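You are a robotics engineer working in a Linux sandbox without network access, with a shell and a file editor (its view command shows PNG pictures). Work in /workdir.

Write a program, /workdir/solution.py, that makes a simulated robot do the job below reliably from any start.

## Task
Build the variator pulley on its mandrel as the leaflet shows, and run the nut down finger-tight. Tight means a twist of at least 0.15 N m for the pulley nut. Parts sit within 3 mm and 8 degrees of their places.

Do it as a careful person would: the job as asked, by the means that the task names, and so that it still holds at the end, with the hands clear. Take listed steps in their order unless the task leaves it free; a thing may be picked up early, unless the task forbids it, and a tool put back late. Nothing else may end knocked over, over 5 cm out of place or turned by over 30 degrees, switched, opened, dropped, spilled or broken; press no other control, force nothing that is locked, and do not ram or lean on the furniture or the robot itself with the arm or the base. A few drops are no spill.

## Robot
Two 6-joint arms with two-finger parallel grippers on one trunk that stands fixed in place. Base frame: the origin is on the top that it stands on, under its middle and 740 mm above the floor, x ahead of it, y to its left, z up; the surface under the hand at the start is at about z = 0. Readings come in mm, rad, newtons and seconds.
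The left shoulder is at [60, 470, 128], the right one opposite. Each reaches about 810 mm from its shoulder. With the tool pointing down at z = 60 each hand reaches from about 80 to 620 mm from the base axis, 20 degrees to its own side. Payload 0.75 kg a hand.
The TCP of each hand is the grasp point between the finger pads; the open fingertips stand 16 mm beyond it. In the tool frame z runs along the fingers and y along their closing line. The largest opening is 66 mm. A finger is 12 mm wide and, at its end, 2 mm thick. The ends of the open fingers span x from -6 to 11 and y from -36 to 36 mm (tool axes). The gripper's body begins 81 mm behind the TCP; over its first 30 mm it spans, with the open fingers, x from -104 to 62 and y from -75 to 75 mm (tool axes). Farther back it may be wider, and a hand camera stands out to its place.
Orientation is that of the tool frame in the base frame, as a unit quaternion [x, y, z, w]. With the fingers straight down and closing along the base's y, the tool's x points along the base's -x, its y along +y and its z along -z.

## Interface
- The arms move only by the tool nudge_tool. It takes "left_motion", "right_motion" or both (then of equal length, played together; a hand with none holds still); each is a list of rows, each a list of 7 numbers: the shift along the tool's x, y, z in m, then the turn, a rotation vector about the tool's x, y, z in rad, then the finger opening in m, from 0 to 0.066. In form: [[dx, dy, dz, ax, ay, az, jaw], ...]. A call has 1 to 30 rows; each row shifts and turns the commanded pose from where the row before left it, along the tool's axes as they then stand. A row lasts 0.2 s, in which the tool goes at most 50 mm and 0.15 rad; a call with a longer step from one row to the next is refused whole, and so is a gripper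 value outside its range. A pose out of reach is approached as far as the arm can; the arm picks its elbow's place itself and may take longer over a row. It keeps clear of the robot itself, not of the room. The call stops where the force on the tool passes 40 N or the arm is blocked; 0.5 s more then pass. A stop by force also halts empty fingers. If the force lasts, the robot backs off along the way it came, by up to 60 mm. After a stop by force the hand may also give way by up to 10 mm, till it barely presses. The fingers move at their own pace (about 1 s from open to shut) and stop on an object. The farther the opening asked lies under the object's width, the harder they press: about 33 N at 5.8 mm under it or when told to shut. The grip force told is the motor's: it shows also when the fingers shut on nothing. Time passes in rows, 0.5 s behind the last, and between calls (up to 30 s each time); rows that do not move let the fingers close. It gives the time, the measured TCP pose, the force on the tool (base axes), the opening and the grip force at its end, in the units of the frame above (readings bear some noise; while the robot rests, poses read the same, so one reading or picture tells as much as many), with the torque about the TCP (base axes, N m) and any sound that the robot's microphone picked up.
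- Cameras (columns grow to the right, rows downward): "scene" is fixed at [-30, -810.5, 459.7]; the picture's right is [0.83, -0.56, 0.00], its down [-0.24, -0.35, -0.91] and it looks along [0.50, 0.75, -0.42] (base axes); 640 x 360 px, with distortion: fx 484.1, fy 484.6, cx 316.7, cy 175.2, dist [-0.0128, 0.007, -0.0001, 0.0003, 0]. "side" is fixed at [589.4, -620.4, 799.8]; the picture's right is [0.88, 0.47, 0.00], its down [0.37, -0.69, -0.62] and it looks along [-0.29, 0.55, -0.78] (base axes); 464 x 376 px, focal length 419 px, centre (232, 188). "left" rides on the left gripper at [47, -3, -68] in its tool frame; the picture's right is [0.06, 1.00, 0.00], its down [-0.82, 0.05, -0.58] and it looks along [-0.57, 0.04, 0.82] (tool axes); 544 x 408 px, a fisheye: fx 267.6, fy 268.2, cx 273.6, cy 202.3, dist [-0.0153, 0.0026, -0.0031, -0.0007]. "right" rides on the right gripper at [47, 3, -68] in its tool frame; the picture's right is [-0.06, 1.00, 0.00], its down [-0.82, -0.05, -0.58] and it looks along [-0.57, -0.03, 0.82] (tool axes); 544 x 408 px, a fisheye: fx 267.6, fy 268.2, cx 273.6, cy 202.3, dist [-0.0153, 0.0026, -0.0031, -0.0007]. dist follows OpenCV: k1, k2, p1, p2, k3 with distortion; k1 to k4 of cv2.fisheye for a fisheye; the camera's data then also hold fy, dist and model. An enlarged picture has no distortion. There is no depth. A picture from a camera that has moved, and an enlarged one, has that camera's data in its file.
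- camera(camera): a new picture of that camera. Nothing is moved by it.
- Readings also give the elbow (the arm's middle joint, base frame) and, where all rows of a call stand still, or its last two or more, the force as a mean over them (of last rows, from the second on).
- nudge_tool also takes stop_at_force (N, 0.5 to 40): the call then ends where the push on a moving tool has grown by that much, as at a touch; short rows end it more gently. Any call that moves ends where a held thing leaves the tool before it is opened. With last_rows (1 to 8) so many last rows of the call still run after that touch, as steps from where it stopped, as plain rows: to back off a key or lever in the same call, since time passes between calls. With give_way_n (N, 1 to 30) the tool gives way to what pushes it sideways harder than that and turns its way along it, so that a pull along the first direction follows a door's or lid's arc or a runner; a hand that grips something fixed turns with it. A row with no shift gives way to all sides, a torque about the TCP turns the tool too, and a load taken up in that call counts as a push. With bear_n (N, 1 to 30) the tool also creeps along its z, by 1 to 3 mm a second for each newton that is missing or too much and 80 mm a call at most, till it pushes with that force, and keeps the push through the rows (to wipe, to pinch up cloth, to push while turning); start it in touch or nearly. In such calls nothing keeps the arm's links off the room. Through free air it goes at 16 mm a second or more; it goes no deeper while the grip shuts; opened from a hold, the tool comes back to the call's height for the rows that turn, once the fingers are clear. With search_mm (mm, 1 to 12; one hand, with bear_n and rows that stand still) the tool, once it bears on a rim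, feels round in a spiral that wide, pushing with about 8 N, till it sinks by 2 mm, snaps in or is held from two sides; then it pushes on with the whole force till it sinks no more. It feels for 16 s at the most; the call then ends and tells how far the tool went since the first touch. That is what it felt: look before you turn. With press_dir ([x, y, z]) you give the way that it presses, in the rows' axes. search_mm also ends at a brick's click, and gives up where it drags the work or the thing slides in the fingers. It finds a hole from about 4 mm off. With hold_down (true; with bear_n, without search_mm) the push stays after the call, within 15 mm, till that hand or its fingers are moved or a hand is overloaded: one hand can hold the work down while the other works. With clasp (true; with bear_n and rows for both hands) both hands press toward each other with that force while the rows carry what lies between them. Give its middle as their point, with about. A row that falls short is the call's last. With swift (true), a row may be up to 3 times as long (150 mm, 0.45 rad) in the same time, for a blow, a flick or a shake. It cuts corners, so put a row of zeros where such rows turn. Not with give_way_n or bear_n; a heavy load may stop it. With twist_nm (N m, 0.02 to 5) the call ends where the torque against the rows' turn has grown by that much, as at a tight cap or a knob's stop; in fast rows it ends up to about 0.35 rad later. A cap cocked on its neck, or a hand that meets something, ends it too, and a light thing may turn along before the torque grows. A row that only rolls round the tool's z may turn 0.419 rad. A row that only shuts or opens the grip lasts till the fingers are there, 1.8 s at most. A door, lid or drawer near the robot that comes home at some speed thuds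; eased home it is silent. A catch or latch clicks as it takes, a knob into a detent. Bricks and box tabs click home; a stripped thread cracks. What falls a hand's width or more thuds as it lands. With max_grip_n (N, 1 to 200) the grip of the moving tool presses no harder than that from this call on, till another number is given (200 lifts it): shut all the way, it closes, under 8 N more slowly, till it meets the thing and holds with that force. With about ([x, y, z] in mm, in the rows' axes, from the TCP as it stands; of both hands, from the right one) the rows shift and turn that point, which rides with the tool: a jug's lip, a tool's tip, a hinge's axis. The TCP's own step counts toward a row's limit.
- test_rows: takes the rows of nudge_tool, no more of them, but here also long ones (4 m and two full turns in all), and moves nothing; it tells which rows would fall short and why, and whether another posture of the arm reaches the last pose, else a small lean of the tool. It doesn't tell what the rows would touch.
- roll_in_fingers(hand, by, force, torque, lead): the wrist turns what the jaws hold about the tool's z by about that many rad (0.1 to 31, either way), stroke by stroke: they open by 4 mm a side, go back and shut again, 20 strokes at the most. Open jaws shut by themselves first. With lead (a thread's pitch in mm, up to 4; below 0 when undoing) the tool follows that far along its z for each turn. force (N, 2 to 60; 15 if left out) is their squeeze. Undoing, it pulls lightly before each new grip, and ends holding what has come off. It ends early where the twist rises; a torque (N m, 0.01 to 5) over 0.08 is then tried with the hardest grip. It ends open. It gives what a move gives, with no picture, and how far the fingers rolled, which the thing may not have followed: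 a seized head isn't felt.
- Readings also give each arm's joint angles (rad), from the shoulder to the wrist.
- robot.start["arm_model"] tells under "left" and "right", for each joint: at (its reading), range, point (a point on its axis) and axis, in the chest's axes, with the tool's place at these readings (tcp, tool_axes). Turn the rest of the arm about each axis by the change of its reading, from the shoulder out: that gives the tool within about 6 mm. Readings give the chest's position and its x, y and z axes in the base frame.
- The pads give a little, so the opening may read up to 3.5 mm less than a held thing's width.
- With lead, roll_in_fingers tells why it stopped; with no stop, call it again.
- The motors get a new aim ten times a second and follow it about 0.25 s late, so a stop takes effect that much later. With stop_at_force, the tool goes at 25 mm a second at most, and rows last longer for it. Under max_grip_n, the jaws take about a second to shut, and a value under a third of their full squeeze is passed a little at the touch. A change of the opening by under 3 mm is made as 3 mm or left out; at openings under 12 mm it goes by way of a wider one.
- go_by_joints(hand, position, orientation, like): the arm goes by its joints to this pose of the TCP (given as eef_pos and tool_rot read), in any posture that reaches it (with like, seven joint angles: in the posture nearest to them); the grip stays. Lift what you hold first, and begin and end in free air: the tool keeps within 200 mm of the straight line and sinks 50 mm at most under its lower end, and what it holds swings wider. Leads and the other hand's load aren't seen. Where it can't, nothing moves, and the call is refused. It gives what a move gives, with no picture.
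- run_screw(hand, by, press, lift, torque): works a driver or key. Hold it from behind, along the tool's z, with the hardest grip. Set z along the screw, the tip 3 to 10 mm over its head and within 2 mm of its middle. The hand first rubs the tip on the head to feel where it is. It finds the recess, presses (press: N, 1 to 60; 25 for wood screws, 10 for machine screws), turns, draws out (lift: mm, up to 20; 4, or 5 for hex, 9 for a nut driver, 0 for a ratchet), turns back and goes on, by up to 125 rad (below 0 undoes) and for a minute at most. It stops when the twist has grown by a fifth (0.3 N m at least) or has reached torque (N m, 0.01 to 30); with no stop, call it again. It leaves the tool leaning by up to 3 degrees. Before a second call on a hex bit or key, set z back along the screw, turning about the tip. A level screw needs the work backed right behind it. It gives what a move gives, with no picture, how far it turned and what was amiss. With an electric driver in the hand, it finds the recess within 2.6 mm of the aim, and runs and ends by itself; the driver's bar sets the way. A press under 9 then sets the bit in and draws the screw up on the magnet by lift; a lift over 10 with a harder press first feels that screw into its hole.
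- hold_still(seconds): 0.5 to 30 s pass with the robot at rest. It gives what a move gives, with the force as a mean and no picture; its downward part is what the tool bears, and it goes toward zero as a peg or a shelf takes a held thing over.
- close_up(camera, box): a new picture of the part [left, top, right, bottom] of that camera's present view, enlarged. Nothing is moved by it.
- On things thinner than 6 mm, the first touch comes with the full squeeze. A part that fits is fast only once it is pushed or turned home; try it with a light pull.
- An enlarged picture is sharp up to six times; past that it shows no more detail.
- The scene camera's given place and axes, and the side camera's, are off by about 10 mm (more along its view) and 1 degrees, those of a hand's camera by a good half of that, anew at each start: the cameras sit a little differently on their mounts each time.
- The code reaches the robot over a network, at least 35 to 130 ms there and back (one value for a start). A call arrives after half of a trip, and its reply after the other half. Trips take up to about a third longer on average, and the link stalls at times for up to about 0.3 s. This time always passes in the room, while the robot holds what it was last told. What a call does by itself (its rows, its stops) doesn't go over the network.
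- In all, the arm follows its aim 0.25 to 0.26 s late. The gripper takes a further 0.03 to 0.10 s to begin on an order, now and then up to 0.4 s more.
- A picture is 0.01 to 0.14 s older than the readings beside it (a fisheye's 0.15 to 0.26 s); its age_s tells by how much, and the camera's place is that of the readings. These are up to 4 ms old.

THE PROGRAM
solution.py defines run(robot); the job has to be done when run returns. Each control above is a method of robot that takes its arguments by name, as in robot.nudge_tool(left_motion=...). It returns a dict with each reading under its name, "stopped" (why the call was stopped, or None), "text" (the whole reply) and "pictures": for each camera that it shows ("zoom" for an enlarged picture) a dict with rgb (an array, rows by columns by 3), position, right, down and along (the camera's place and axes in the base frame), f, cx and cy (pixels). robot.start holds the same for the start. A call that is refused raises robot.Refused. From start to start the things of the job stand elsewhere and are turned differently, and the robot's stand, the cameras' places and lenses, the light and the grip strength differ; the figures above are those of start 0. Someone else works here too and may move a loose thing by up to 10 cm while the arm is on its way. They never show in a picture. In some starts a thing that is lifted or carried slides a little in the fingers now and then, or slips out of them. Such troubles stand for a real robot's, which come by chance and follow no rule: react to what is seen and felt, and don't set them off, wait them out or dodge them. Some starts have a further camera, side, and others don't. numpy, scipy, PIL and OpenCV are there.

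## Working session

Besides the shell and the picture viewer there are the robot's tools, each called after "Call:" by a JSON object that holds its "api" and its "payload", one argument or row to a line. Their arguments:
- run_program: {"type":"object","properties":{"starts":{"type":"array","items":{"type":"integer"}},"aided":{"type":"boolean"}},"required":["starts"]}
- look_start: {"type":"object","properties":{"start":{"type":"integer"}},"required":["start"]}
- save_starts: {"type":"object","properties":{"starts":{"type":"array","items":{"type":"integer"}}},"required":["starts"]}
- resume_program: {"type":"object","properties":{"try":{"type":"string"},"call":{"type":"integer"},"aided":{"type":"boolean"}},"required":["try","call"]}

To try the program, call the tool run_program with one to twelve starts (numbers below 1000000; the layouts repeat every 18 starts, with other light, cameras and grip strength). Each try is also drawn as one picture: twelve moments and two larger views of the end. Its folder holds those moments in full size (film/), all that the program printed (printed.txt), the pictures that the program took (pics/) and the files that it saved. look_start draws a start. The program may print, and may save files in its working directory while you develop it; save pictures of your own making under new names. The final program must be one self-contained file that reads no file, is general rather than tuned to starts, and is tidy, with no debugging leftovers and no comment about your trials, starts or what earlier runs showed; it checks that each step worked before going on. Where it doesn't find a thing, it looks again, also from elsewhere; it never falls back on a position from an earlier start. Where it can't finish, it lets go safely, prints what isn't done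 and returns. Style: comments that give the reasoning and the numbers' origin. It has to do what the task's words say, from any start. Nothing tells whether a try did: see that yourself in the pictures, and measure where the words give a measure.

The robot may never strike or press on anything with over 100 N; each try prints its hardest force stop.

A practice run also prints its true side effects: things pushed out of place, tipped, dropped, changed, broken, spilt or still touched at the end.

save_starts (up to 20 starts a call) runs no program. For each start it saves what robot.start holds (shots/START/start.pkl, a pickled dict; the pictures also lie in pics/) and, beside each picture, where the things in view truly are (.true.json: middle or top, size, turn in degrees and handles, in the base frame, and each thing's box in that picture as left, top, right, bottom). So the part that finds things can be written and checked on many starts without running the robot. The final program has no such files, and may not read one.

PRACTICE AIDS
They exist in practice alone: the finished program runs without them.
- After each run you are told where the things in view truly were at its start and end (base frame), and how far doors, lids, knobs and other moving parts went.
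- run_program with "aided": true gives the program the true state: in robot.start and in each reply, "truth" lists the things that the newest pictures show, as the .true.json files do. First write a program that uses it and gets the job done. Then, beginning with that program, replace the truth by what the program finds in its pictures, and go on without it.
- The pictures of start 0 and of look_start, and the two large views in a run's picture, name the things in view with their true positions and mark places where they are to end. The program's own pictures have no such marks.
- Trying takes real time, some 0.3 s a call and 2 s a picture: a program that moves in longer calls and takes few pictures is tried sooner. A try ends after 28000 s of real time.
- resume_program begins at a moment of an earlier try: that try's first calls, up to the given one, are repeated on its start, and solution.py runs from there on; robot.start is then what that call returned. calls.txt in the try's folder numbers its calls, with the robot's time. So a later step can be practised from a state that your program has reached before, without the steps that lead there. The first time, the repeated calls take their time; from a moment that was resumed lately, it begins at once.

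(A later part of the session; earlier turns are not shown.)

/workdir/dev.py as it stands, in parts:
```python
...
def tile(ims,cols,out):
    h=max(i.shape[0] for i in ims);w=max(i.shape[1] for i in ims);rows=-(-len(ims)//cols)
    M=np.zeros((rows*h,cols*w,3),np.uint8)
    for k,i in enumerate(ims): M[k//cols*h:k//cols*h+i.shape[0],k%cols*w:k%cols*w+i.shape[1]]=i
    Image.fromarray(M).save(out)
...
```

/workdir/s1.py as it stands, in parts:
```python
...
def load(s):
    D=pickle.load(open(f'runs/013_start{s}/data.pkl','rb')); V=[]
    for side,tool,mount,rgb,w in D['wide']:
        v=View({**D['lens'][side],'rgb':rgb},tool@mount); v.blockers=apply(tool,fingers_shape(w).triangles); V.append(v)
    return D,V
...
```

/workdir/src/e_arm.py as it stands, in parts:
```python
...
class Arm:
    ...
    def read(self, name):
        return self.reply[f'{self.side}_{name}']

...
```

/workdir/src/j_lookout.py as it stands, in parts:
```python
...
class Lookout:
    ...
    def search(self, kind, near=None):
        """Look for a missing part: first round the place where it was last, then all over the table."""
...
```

View /workdir/v/a.png

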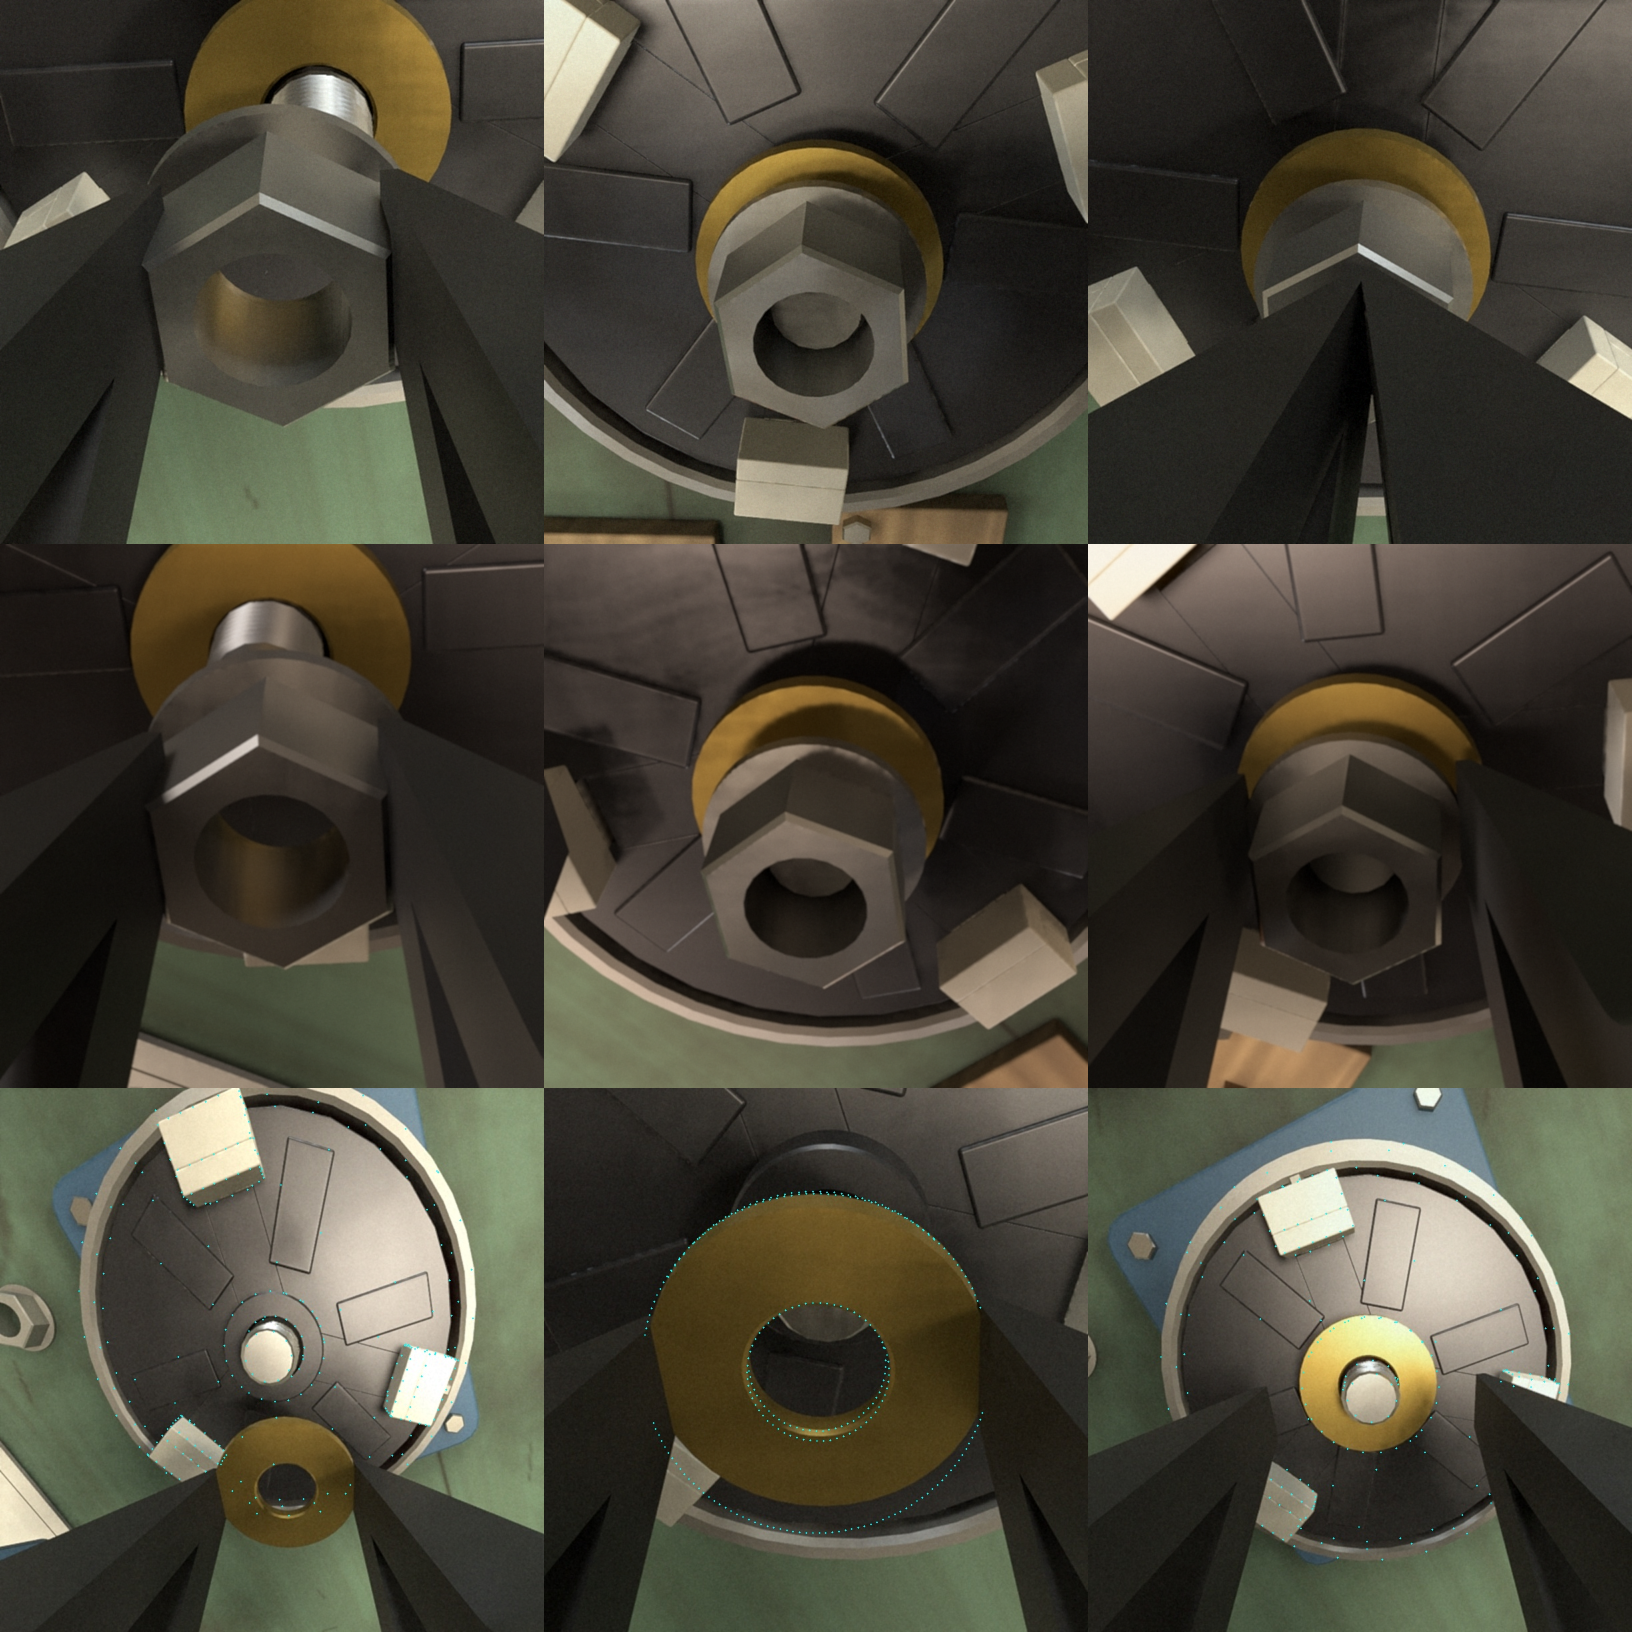

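```bash
cd /workdir && for s in 0 4; do sed -n '/choose washer/,/deliver/p' runs/017_start$s/out.txt | cut -c1-150; done; python3 - <<'E'
from dev import *
import glob,re
ims=[]
for s in (4,0):
    t=open(f'runs/017_start{s}/out.txt').read(); k=re.search(r'\[(k\d+)\]',t[t.index('choose washer'):]).group(1)
    ims.append(cv2.resize(cv2.imread(glob.glob(f'runs/017_start{s}/{k}*')[0])[...,::-1],(544,544)))
for s in (19,25,27,31):
    D=pickle.load(open(f'runs/013_start{s}/data.pkl','rb'))
    for t,vs in D['zoom']:
        if 'washer' in t['name']: ims.append(vs[0][0]['rgb'])
tile(ims,3,'v/a.png')
E
```

```text
choose washer 0.1 right 3 [ 419.11 -395.38   19.8 ] 611.8 764.5
  hover 0.69 91 [-0.59 -0.68 -0.46 -0.46  0.01  0.  ]
    [k080]
   creep 35.3 1.04
   creep 17.3 0.88
   creep 8.5 1.00
   creep 4.0 0.74
   creep 1.3 0.23
   sink 2.7 [-0.35  0.15  3.77] [1.4, 0.9, 4.4]
   sink 0.0 [-0.03 -0.25  0.38] [1.5, 1.1, 3.2]
  grip 28.8 32.6 [-0.19 -0.31  0.16]
  hold 0.66 77 [ 0.16 -0.3   0.4  -0.17 -0.26 -0.01] 28.8
    [k081]
deliver right True [ 392.72 -111.71   88.51] lean 4
choose washer 0.1 right 3 [ 271.34 -344.69   17.31] 513.4 611.6
  hover 0.7 96 [-0.03 -0.46  0.38 -0.66  0.13  0.  ]
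    [k073]
   creep 36.9 2.45
   creep 18.8 1.31
   creep 9.1 0.48
   creep 3.2 1.06
   creep 1.0 0.16
   sink 0.0 [-0.17  0.92  0.63] [1.0, 0.1, 4.2]
  grip 31.5 29.0 [ 0.33  0.42 -0.03]
SETBACK the right hand was stopped: stopped in row 3 (right hand): the force on the tool passed its limit at 47 N (the readings are from after the sto
deliver right True [245.96 -60.56  87.03] lean 4
```

View /workdir/v/a.png

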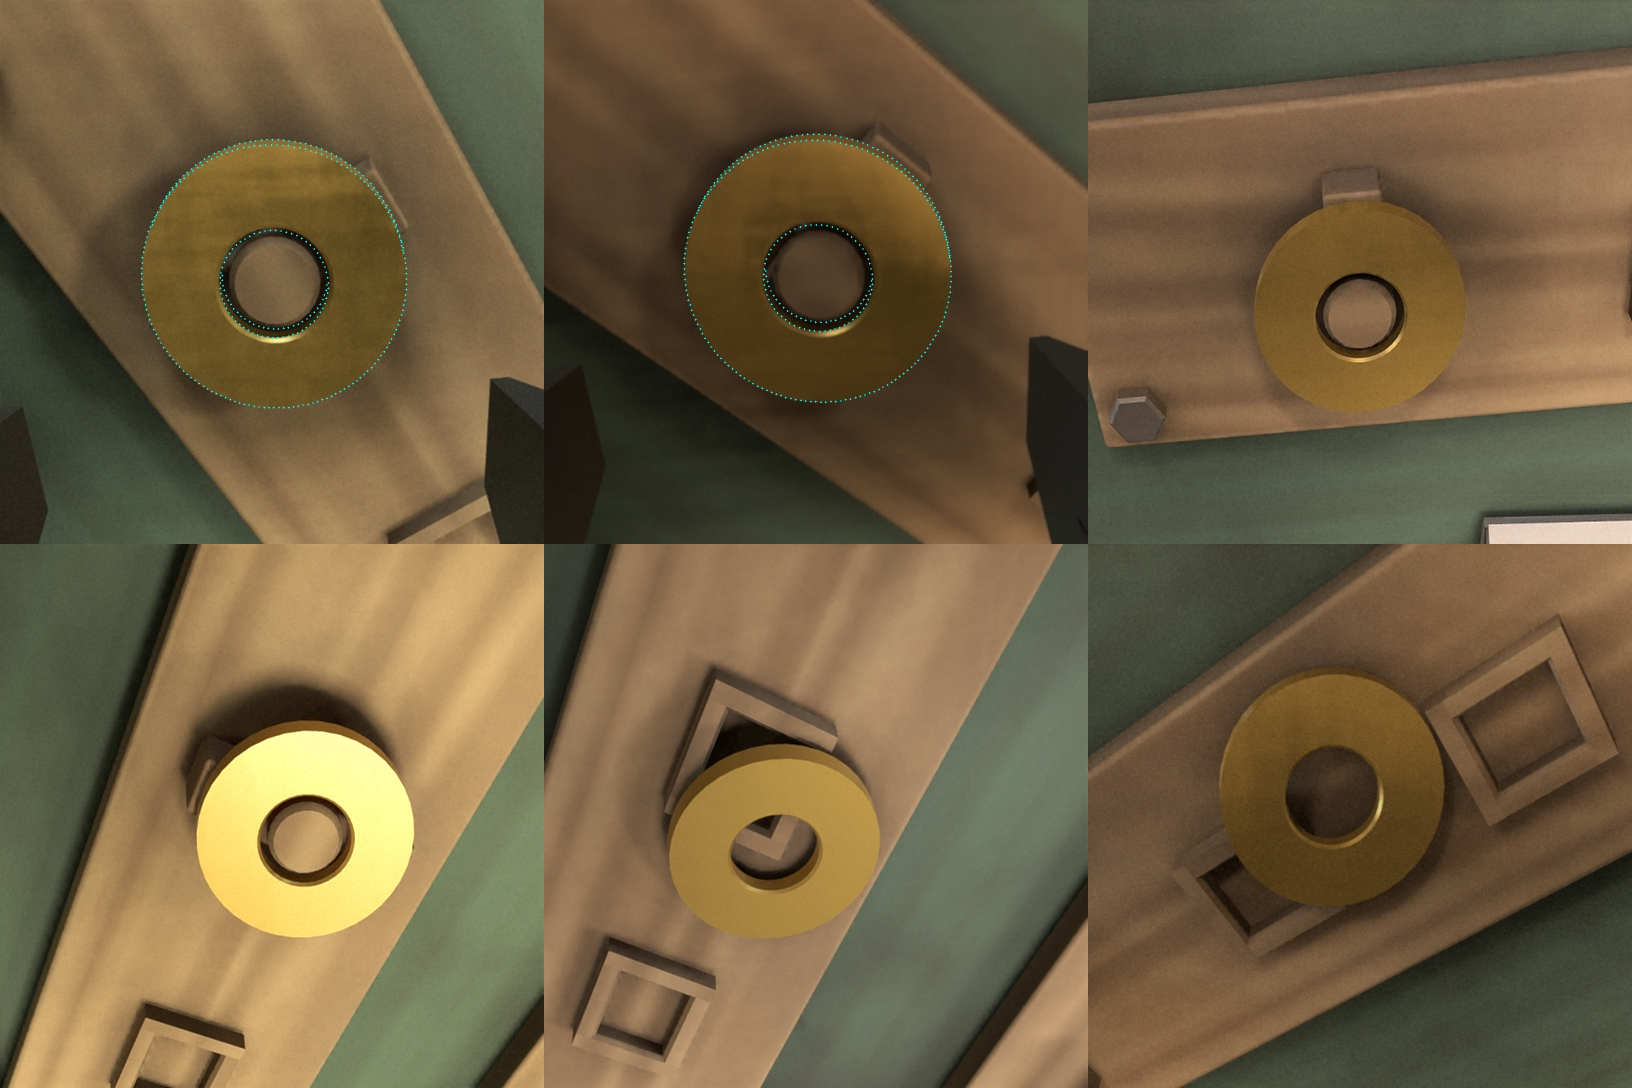

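```bash
cd /workdir && python3 - <<'E'
from dev import *
import glob,re
F=sorted(glob.glob('runs/017_start4/k*seated*'))[2:8]
tile([cv2.resize(cv2.imread(f)[...,::-1],(640,640),interpolation=cv2.INTER_AREA) for f in F],3,'v/a.png')
E
grep "SEATED" runs/017_start0/out.txt; for s in 0 4; do grep -B3 "^  stack" runs/017_start$s/out.txt | grep "sink -3"; done;  grep -c wiggle runs/017*/out.txt
```

```text
  SEATED steel bush 0.71 [-0.01  0.23  0.03  0.04 -0.03 -0.  ]
  SEATED sliding face 0.78 [-0.24  0.03 -0.96 -0.24 -0.2   0.11]
  SEATED roller 0.67 [ 1.81  0.81 10.9   1.67  1.03 -0.11]
  SEATED roller 0.65 [ 0.3  -4.13  6.25 -0.05 -7.98 -2.97]
  SEATED roller 0.75 [ 3.6  -3.31  8.31  2.37 -1.27  4.4 ]
  SEATED roller 0.75 [-1.03  1.05  2.71  2.88  1.62  0.11]
  SEATED roller 0.76 [-0.4   1.12 -1.48  0.01  1.31  1.68]
  SEATED roller 0.74 [ 2.   -2.22  8.78  0.75 -0.41 -0.35]
  SEATED ramp plate 0.68 [ 0.02  0.75  0.63  0.32 -1.62 -0.75]
  SEATED slide guide 0.83 [ 0.69 -0.07  1.52 -0.27 -1.89  0.17]
  SEATED slide guide 0.84 [ 0.58 -1.73  2.36 -3.1  -1.73 -0.08]
  SEATED slide guide 0.82 [ 1.62 -2.01  2.71 -0.85 -2.21  0.53]
  SEATED washer 0.73 [-0.24  0.22  0.32  0.59  1.68 -0.1 ]
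   sink -3.0 [ 0.1  -0.6  -0.49] [4.6, 4.2, 12.7]
   sink -3.0 [-0.35 -0.25 -0.56] [1.2, 0.3, 1.5]
   sink -3.0 [ 0.63 -0.24 -1.55] [3.3, 3.8, 11.4]
   sink -3.0 [-0.11 -0.13 -0.94] [5.9, 4.6, 12.9]
   sink -3.0 [-0.14 -0.41 -1.35] [5.2, 4.8, 11.9]
   sink -3.0 [-0.51  0.68 -1.14] [1.3, 2.7, 6.2]
   sink -3.0 [ 0.21  0.39 -0.8 ] [3.5, 1.9, 9.6]
   sink -3.0 [ 1.27  0.09 -0.73] [0.5, 1.5, 9.3]
   sink -3.0 [ 0.28  0.31 -0.82] [1.3, 1.1, 7.4]
   sink -3.0 [ 0.15 -0.16 -0.36] [0.9, 0.0, 5.7]
   sink -3.0 [ 0.53  1.23 -0.62] [0.2, 0.6, 4.5]
   sink -3.0 [-0.27  0.45 -0.94] [0.9, 1.5, 6.4]
   sink -3.0 [0.44 0.   0.23] [-1.2, -0.3, 7.7]
   sink -3.0 [ 0.23 -0.12  0.09] [0.9, 1.9, 12.8]
   sink -3.0 [-0.66 -1.49  0.43] [1.6, -2.8, 4.9]
   sink -3.0 [ 0.14  0.01 -1.11] [-0.1, 0.9, 5.7]
   sink -3.0 [ 0.58 -1.29 -1.09] [0.4, 2.3, 9.3]
   sink -3.0 [ 0.29  0.65 -0.71] [1.1, 1.8, 7.8]
   sink -3.0 [ 0.7   0.29 -0.57] [-0.1, 0.9, 6.8]
   sink -3.0 [ 0.5   0.34 -1.02] [-0.1, -0.8, 7.3]
   sink -3.0 [0.86 0.61 1.03] [-1.5, -1.7, 10.0]
   sink -3.0 [ 0.26 -0.81  0.36] [2.2, -4.6, 3.0]
   sink -3.0 [ 1.22 -0.08 -1.04] [-2.0, -1.7, 7.2]
   sink -3.0 [ 0.87 -0.42 -0.63] [-0.1, 1.5, 5.1]
   sink -3.0 [ 0.77  0.23 -0.86] [0.6, 1.6, 8.0]
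   sink -3.0 [-0.14 -0.55  0.73] [-0.4, 2.2, 12.7]
runs/017_start0/out.txt:1
runs/017_start4/out.txt:0
```

View /workdir/v/a.png

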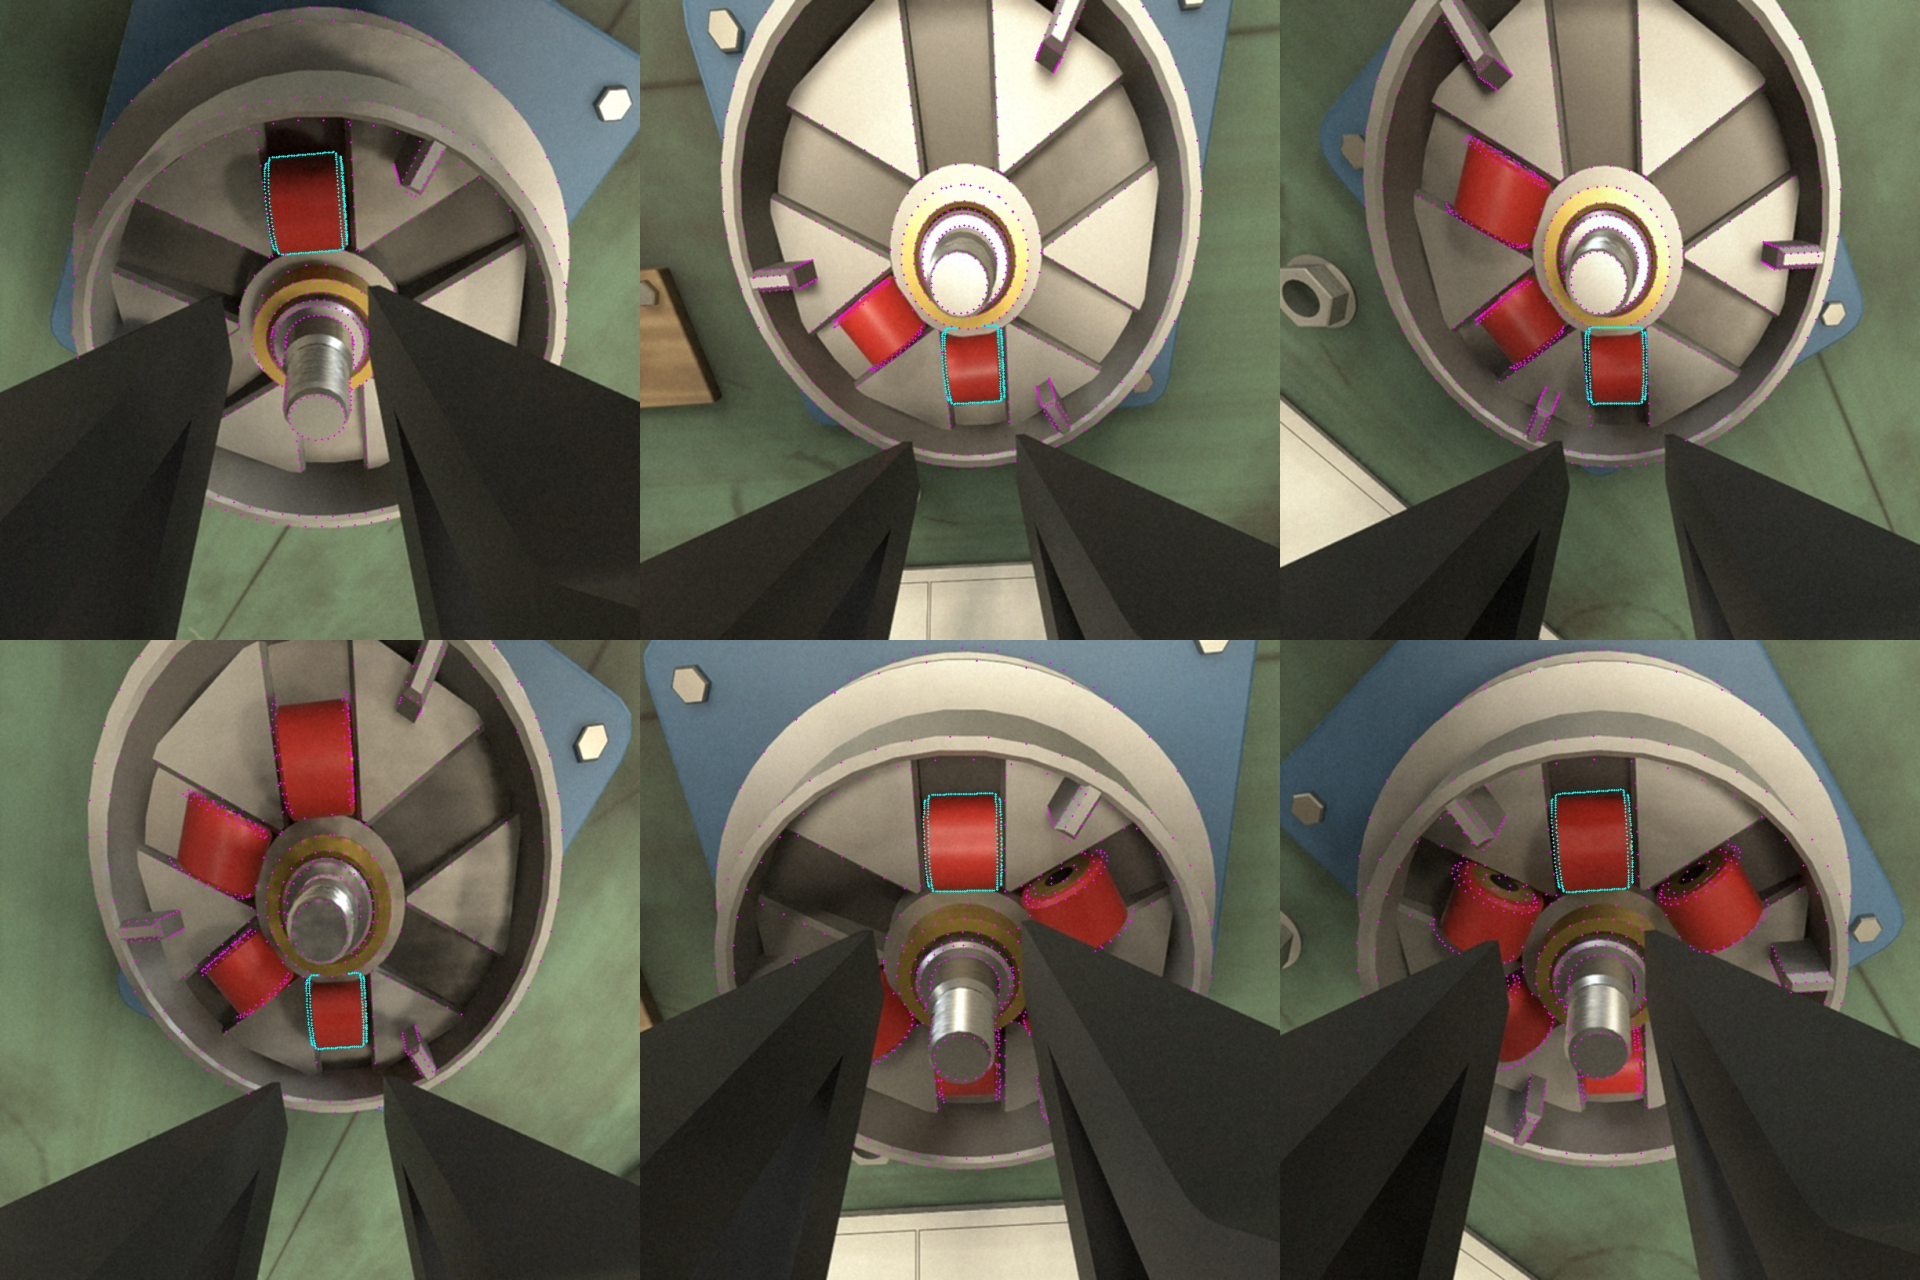

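```bash
cd /workdir && sed -n '/choose ramp/,/SEATED ramp/p' runs/017_start0/out.txt | grep -v "creep\|sink" | cut -c1-200; grep -B8 -A6 wiggle runs/017_start0/out.txt; python3 - <<'E'
import pickle
s=pickle.load(open('/workdir/shots/0/start.pkl','rb')); print(s['arm_model']['right']['range'])
E
```

```text
choose ramp plate 4.3 left 5 [433.26 233.7    4.69] 265.4 552.1
  hover 0.09 -209 [  6.19  -6.82   7.97  -2.4   -1.91 -14.46]
    [k052]
SETBACK it is not as it was
examine [528. 230.   0.] 84 [('ramp plate', 0.82, 318), ('ramp plate', 0.56, 122)]
choose ramp plate 4.0 left 5 [532.29 229.12   4.57] 574.1 560.0
  hover 0.78 278 [ 0.15 -0.15  0.38 -0.52  0.24 -0.12]
    [k053]
  grip 23.0 33.5 [ 0.67  0.18 -2.15]
  hold 0.77 232 [ 0.16  0.01 -0.22 -0.18 -0.22 -0.35] 23.0
    [k054]
deliver left False [250.   0.   0.] lean 0
  hold 0.77 232 [-0.01  0.    0.05  0.   -0.03 -0.04] 23.0
    [k055]
choose ramp plate 0.3 right 5 [250.    0.    5.3] 607.0 560.0
  hover 0.76 261 [ 0.2   0.18 -1.64  0.02 -0.22  0.42]
    [k056]
  grip 23.0 33.3 [ 0.24 -0.44 -1.66]
  hold 0.74 212 [ 0.32 -0.34 -0.33 -0.19  0.05  0.24] 23.0
    [k057]
deliver right True [ 393.11 -111.52   77.82] lean 0
  stack 0.59 96 [0.44 0.   0.23] [ 0.07 -0.04 -0.64]
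    [k058]
  hold 0.74 213 [ 0.07  0.07 -0.16 -0.11  0.01 -0.1 ] 23.0
    [k059]
   wiggle [-0.06 -0.01  1.54] [-6.6, -7.8, -1.4]
  stack 0.63 74 [-0.39 -0.01 -1.04] [0.06 0.48 0.15]
    [k060]
    [k061]
  SEATED ramp plate 0.68 [ 0.02  0.75  0.63  0.32 -1.62 -0.75]
   creep 5.5 0.62
   creep 1.7 0.41
   sink 23.7 [ 0.44 -0.19 23.27] [-1.0, -1.9, 0.3]
   sink 19.3 [ 0.76  0.7  20.26] [1.0, 1.2, 2.8]
   sink 14.8 [ 0.4   1.18 15.55] [1.7, 0.8, 2.6]
   sink 10.4 [ 0.16  1.34 11.99] [1.3, 0.7, 3.3]
   sink 5.9 [0.27 1.19 7.36] [1.1, 0.8, 3.0]
   sink 1.5 [0.39 0.53 5.35] [1.1, 0.3, 10.5]
   wiggle [-0.06 -0.01  1.54] [-6.6, -7.8, -1.4]
   sink -3.0 [ 0.28  0.31 -0.82] [1.3, 1.1, 7.4]
  stack 0.63 74 [-0.39 -0.01 -1.04] [0.06 0.48 0.15]
    [k060]
    [k061]
  SEATED ramp plate 0.68 [ 0.02  0.75  0.63  0.32 -1.62 -0.75]
choose slide guide 0.2 right 54 [ 309.31 -393.14   19.75] 611.8 657.8
[[-3.05433, 3.05433], [-1.81514, 1.22173], [0.0, 0.0], [0.03491, 3.10669], [-3.05433, 3.05433], [-1.8326, 2.19911], [-3.05433, 3.05433]]
```

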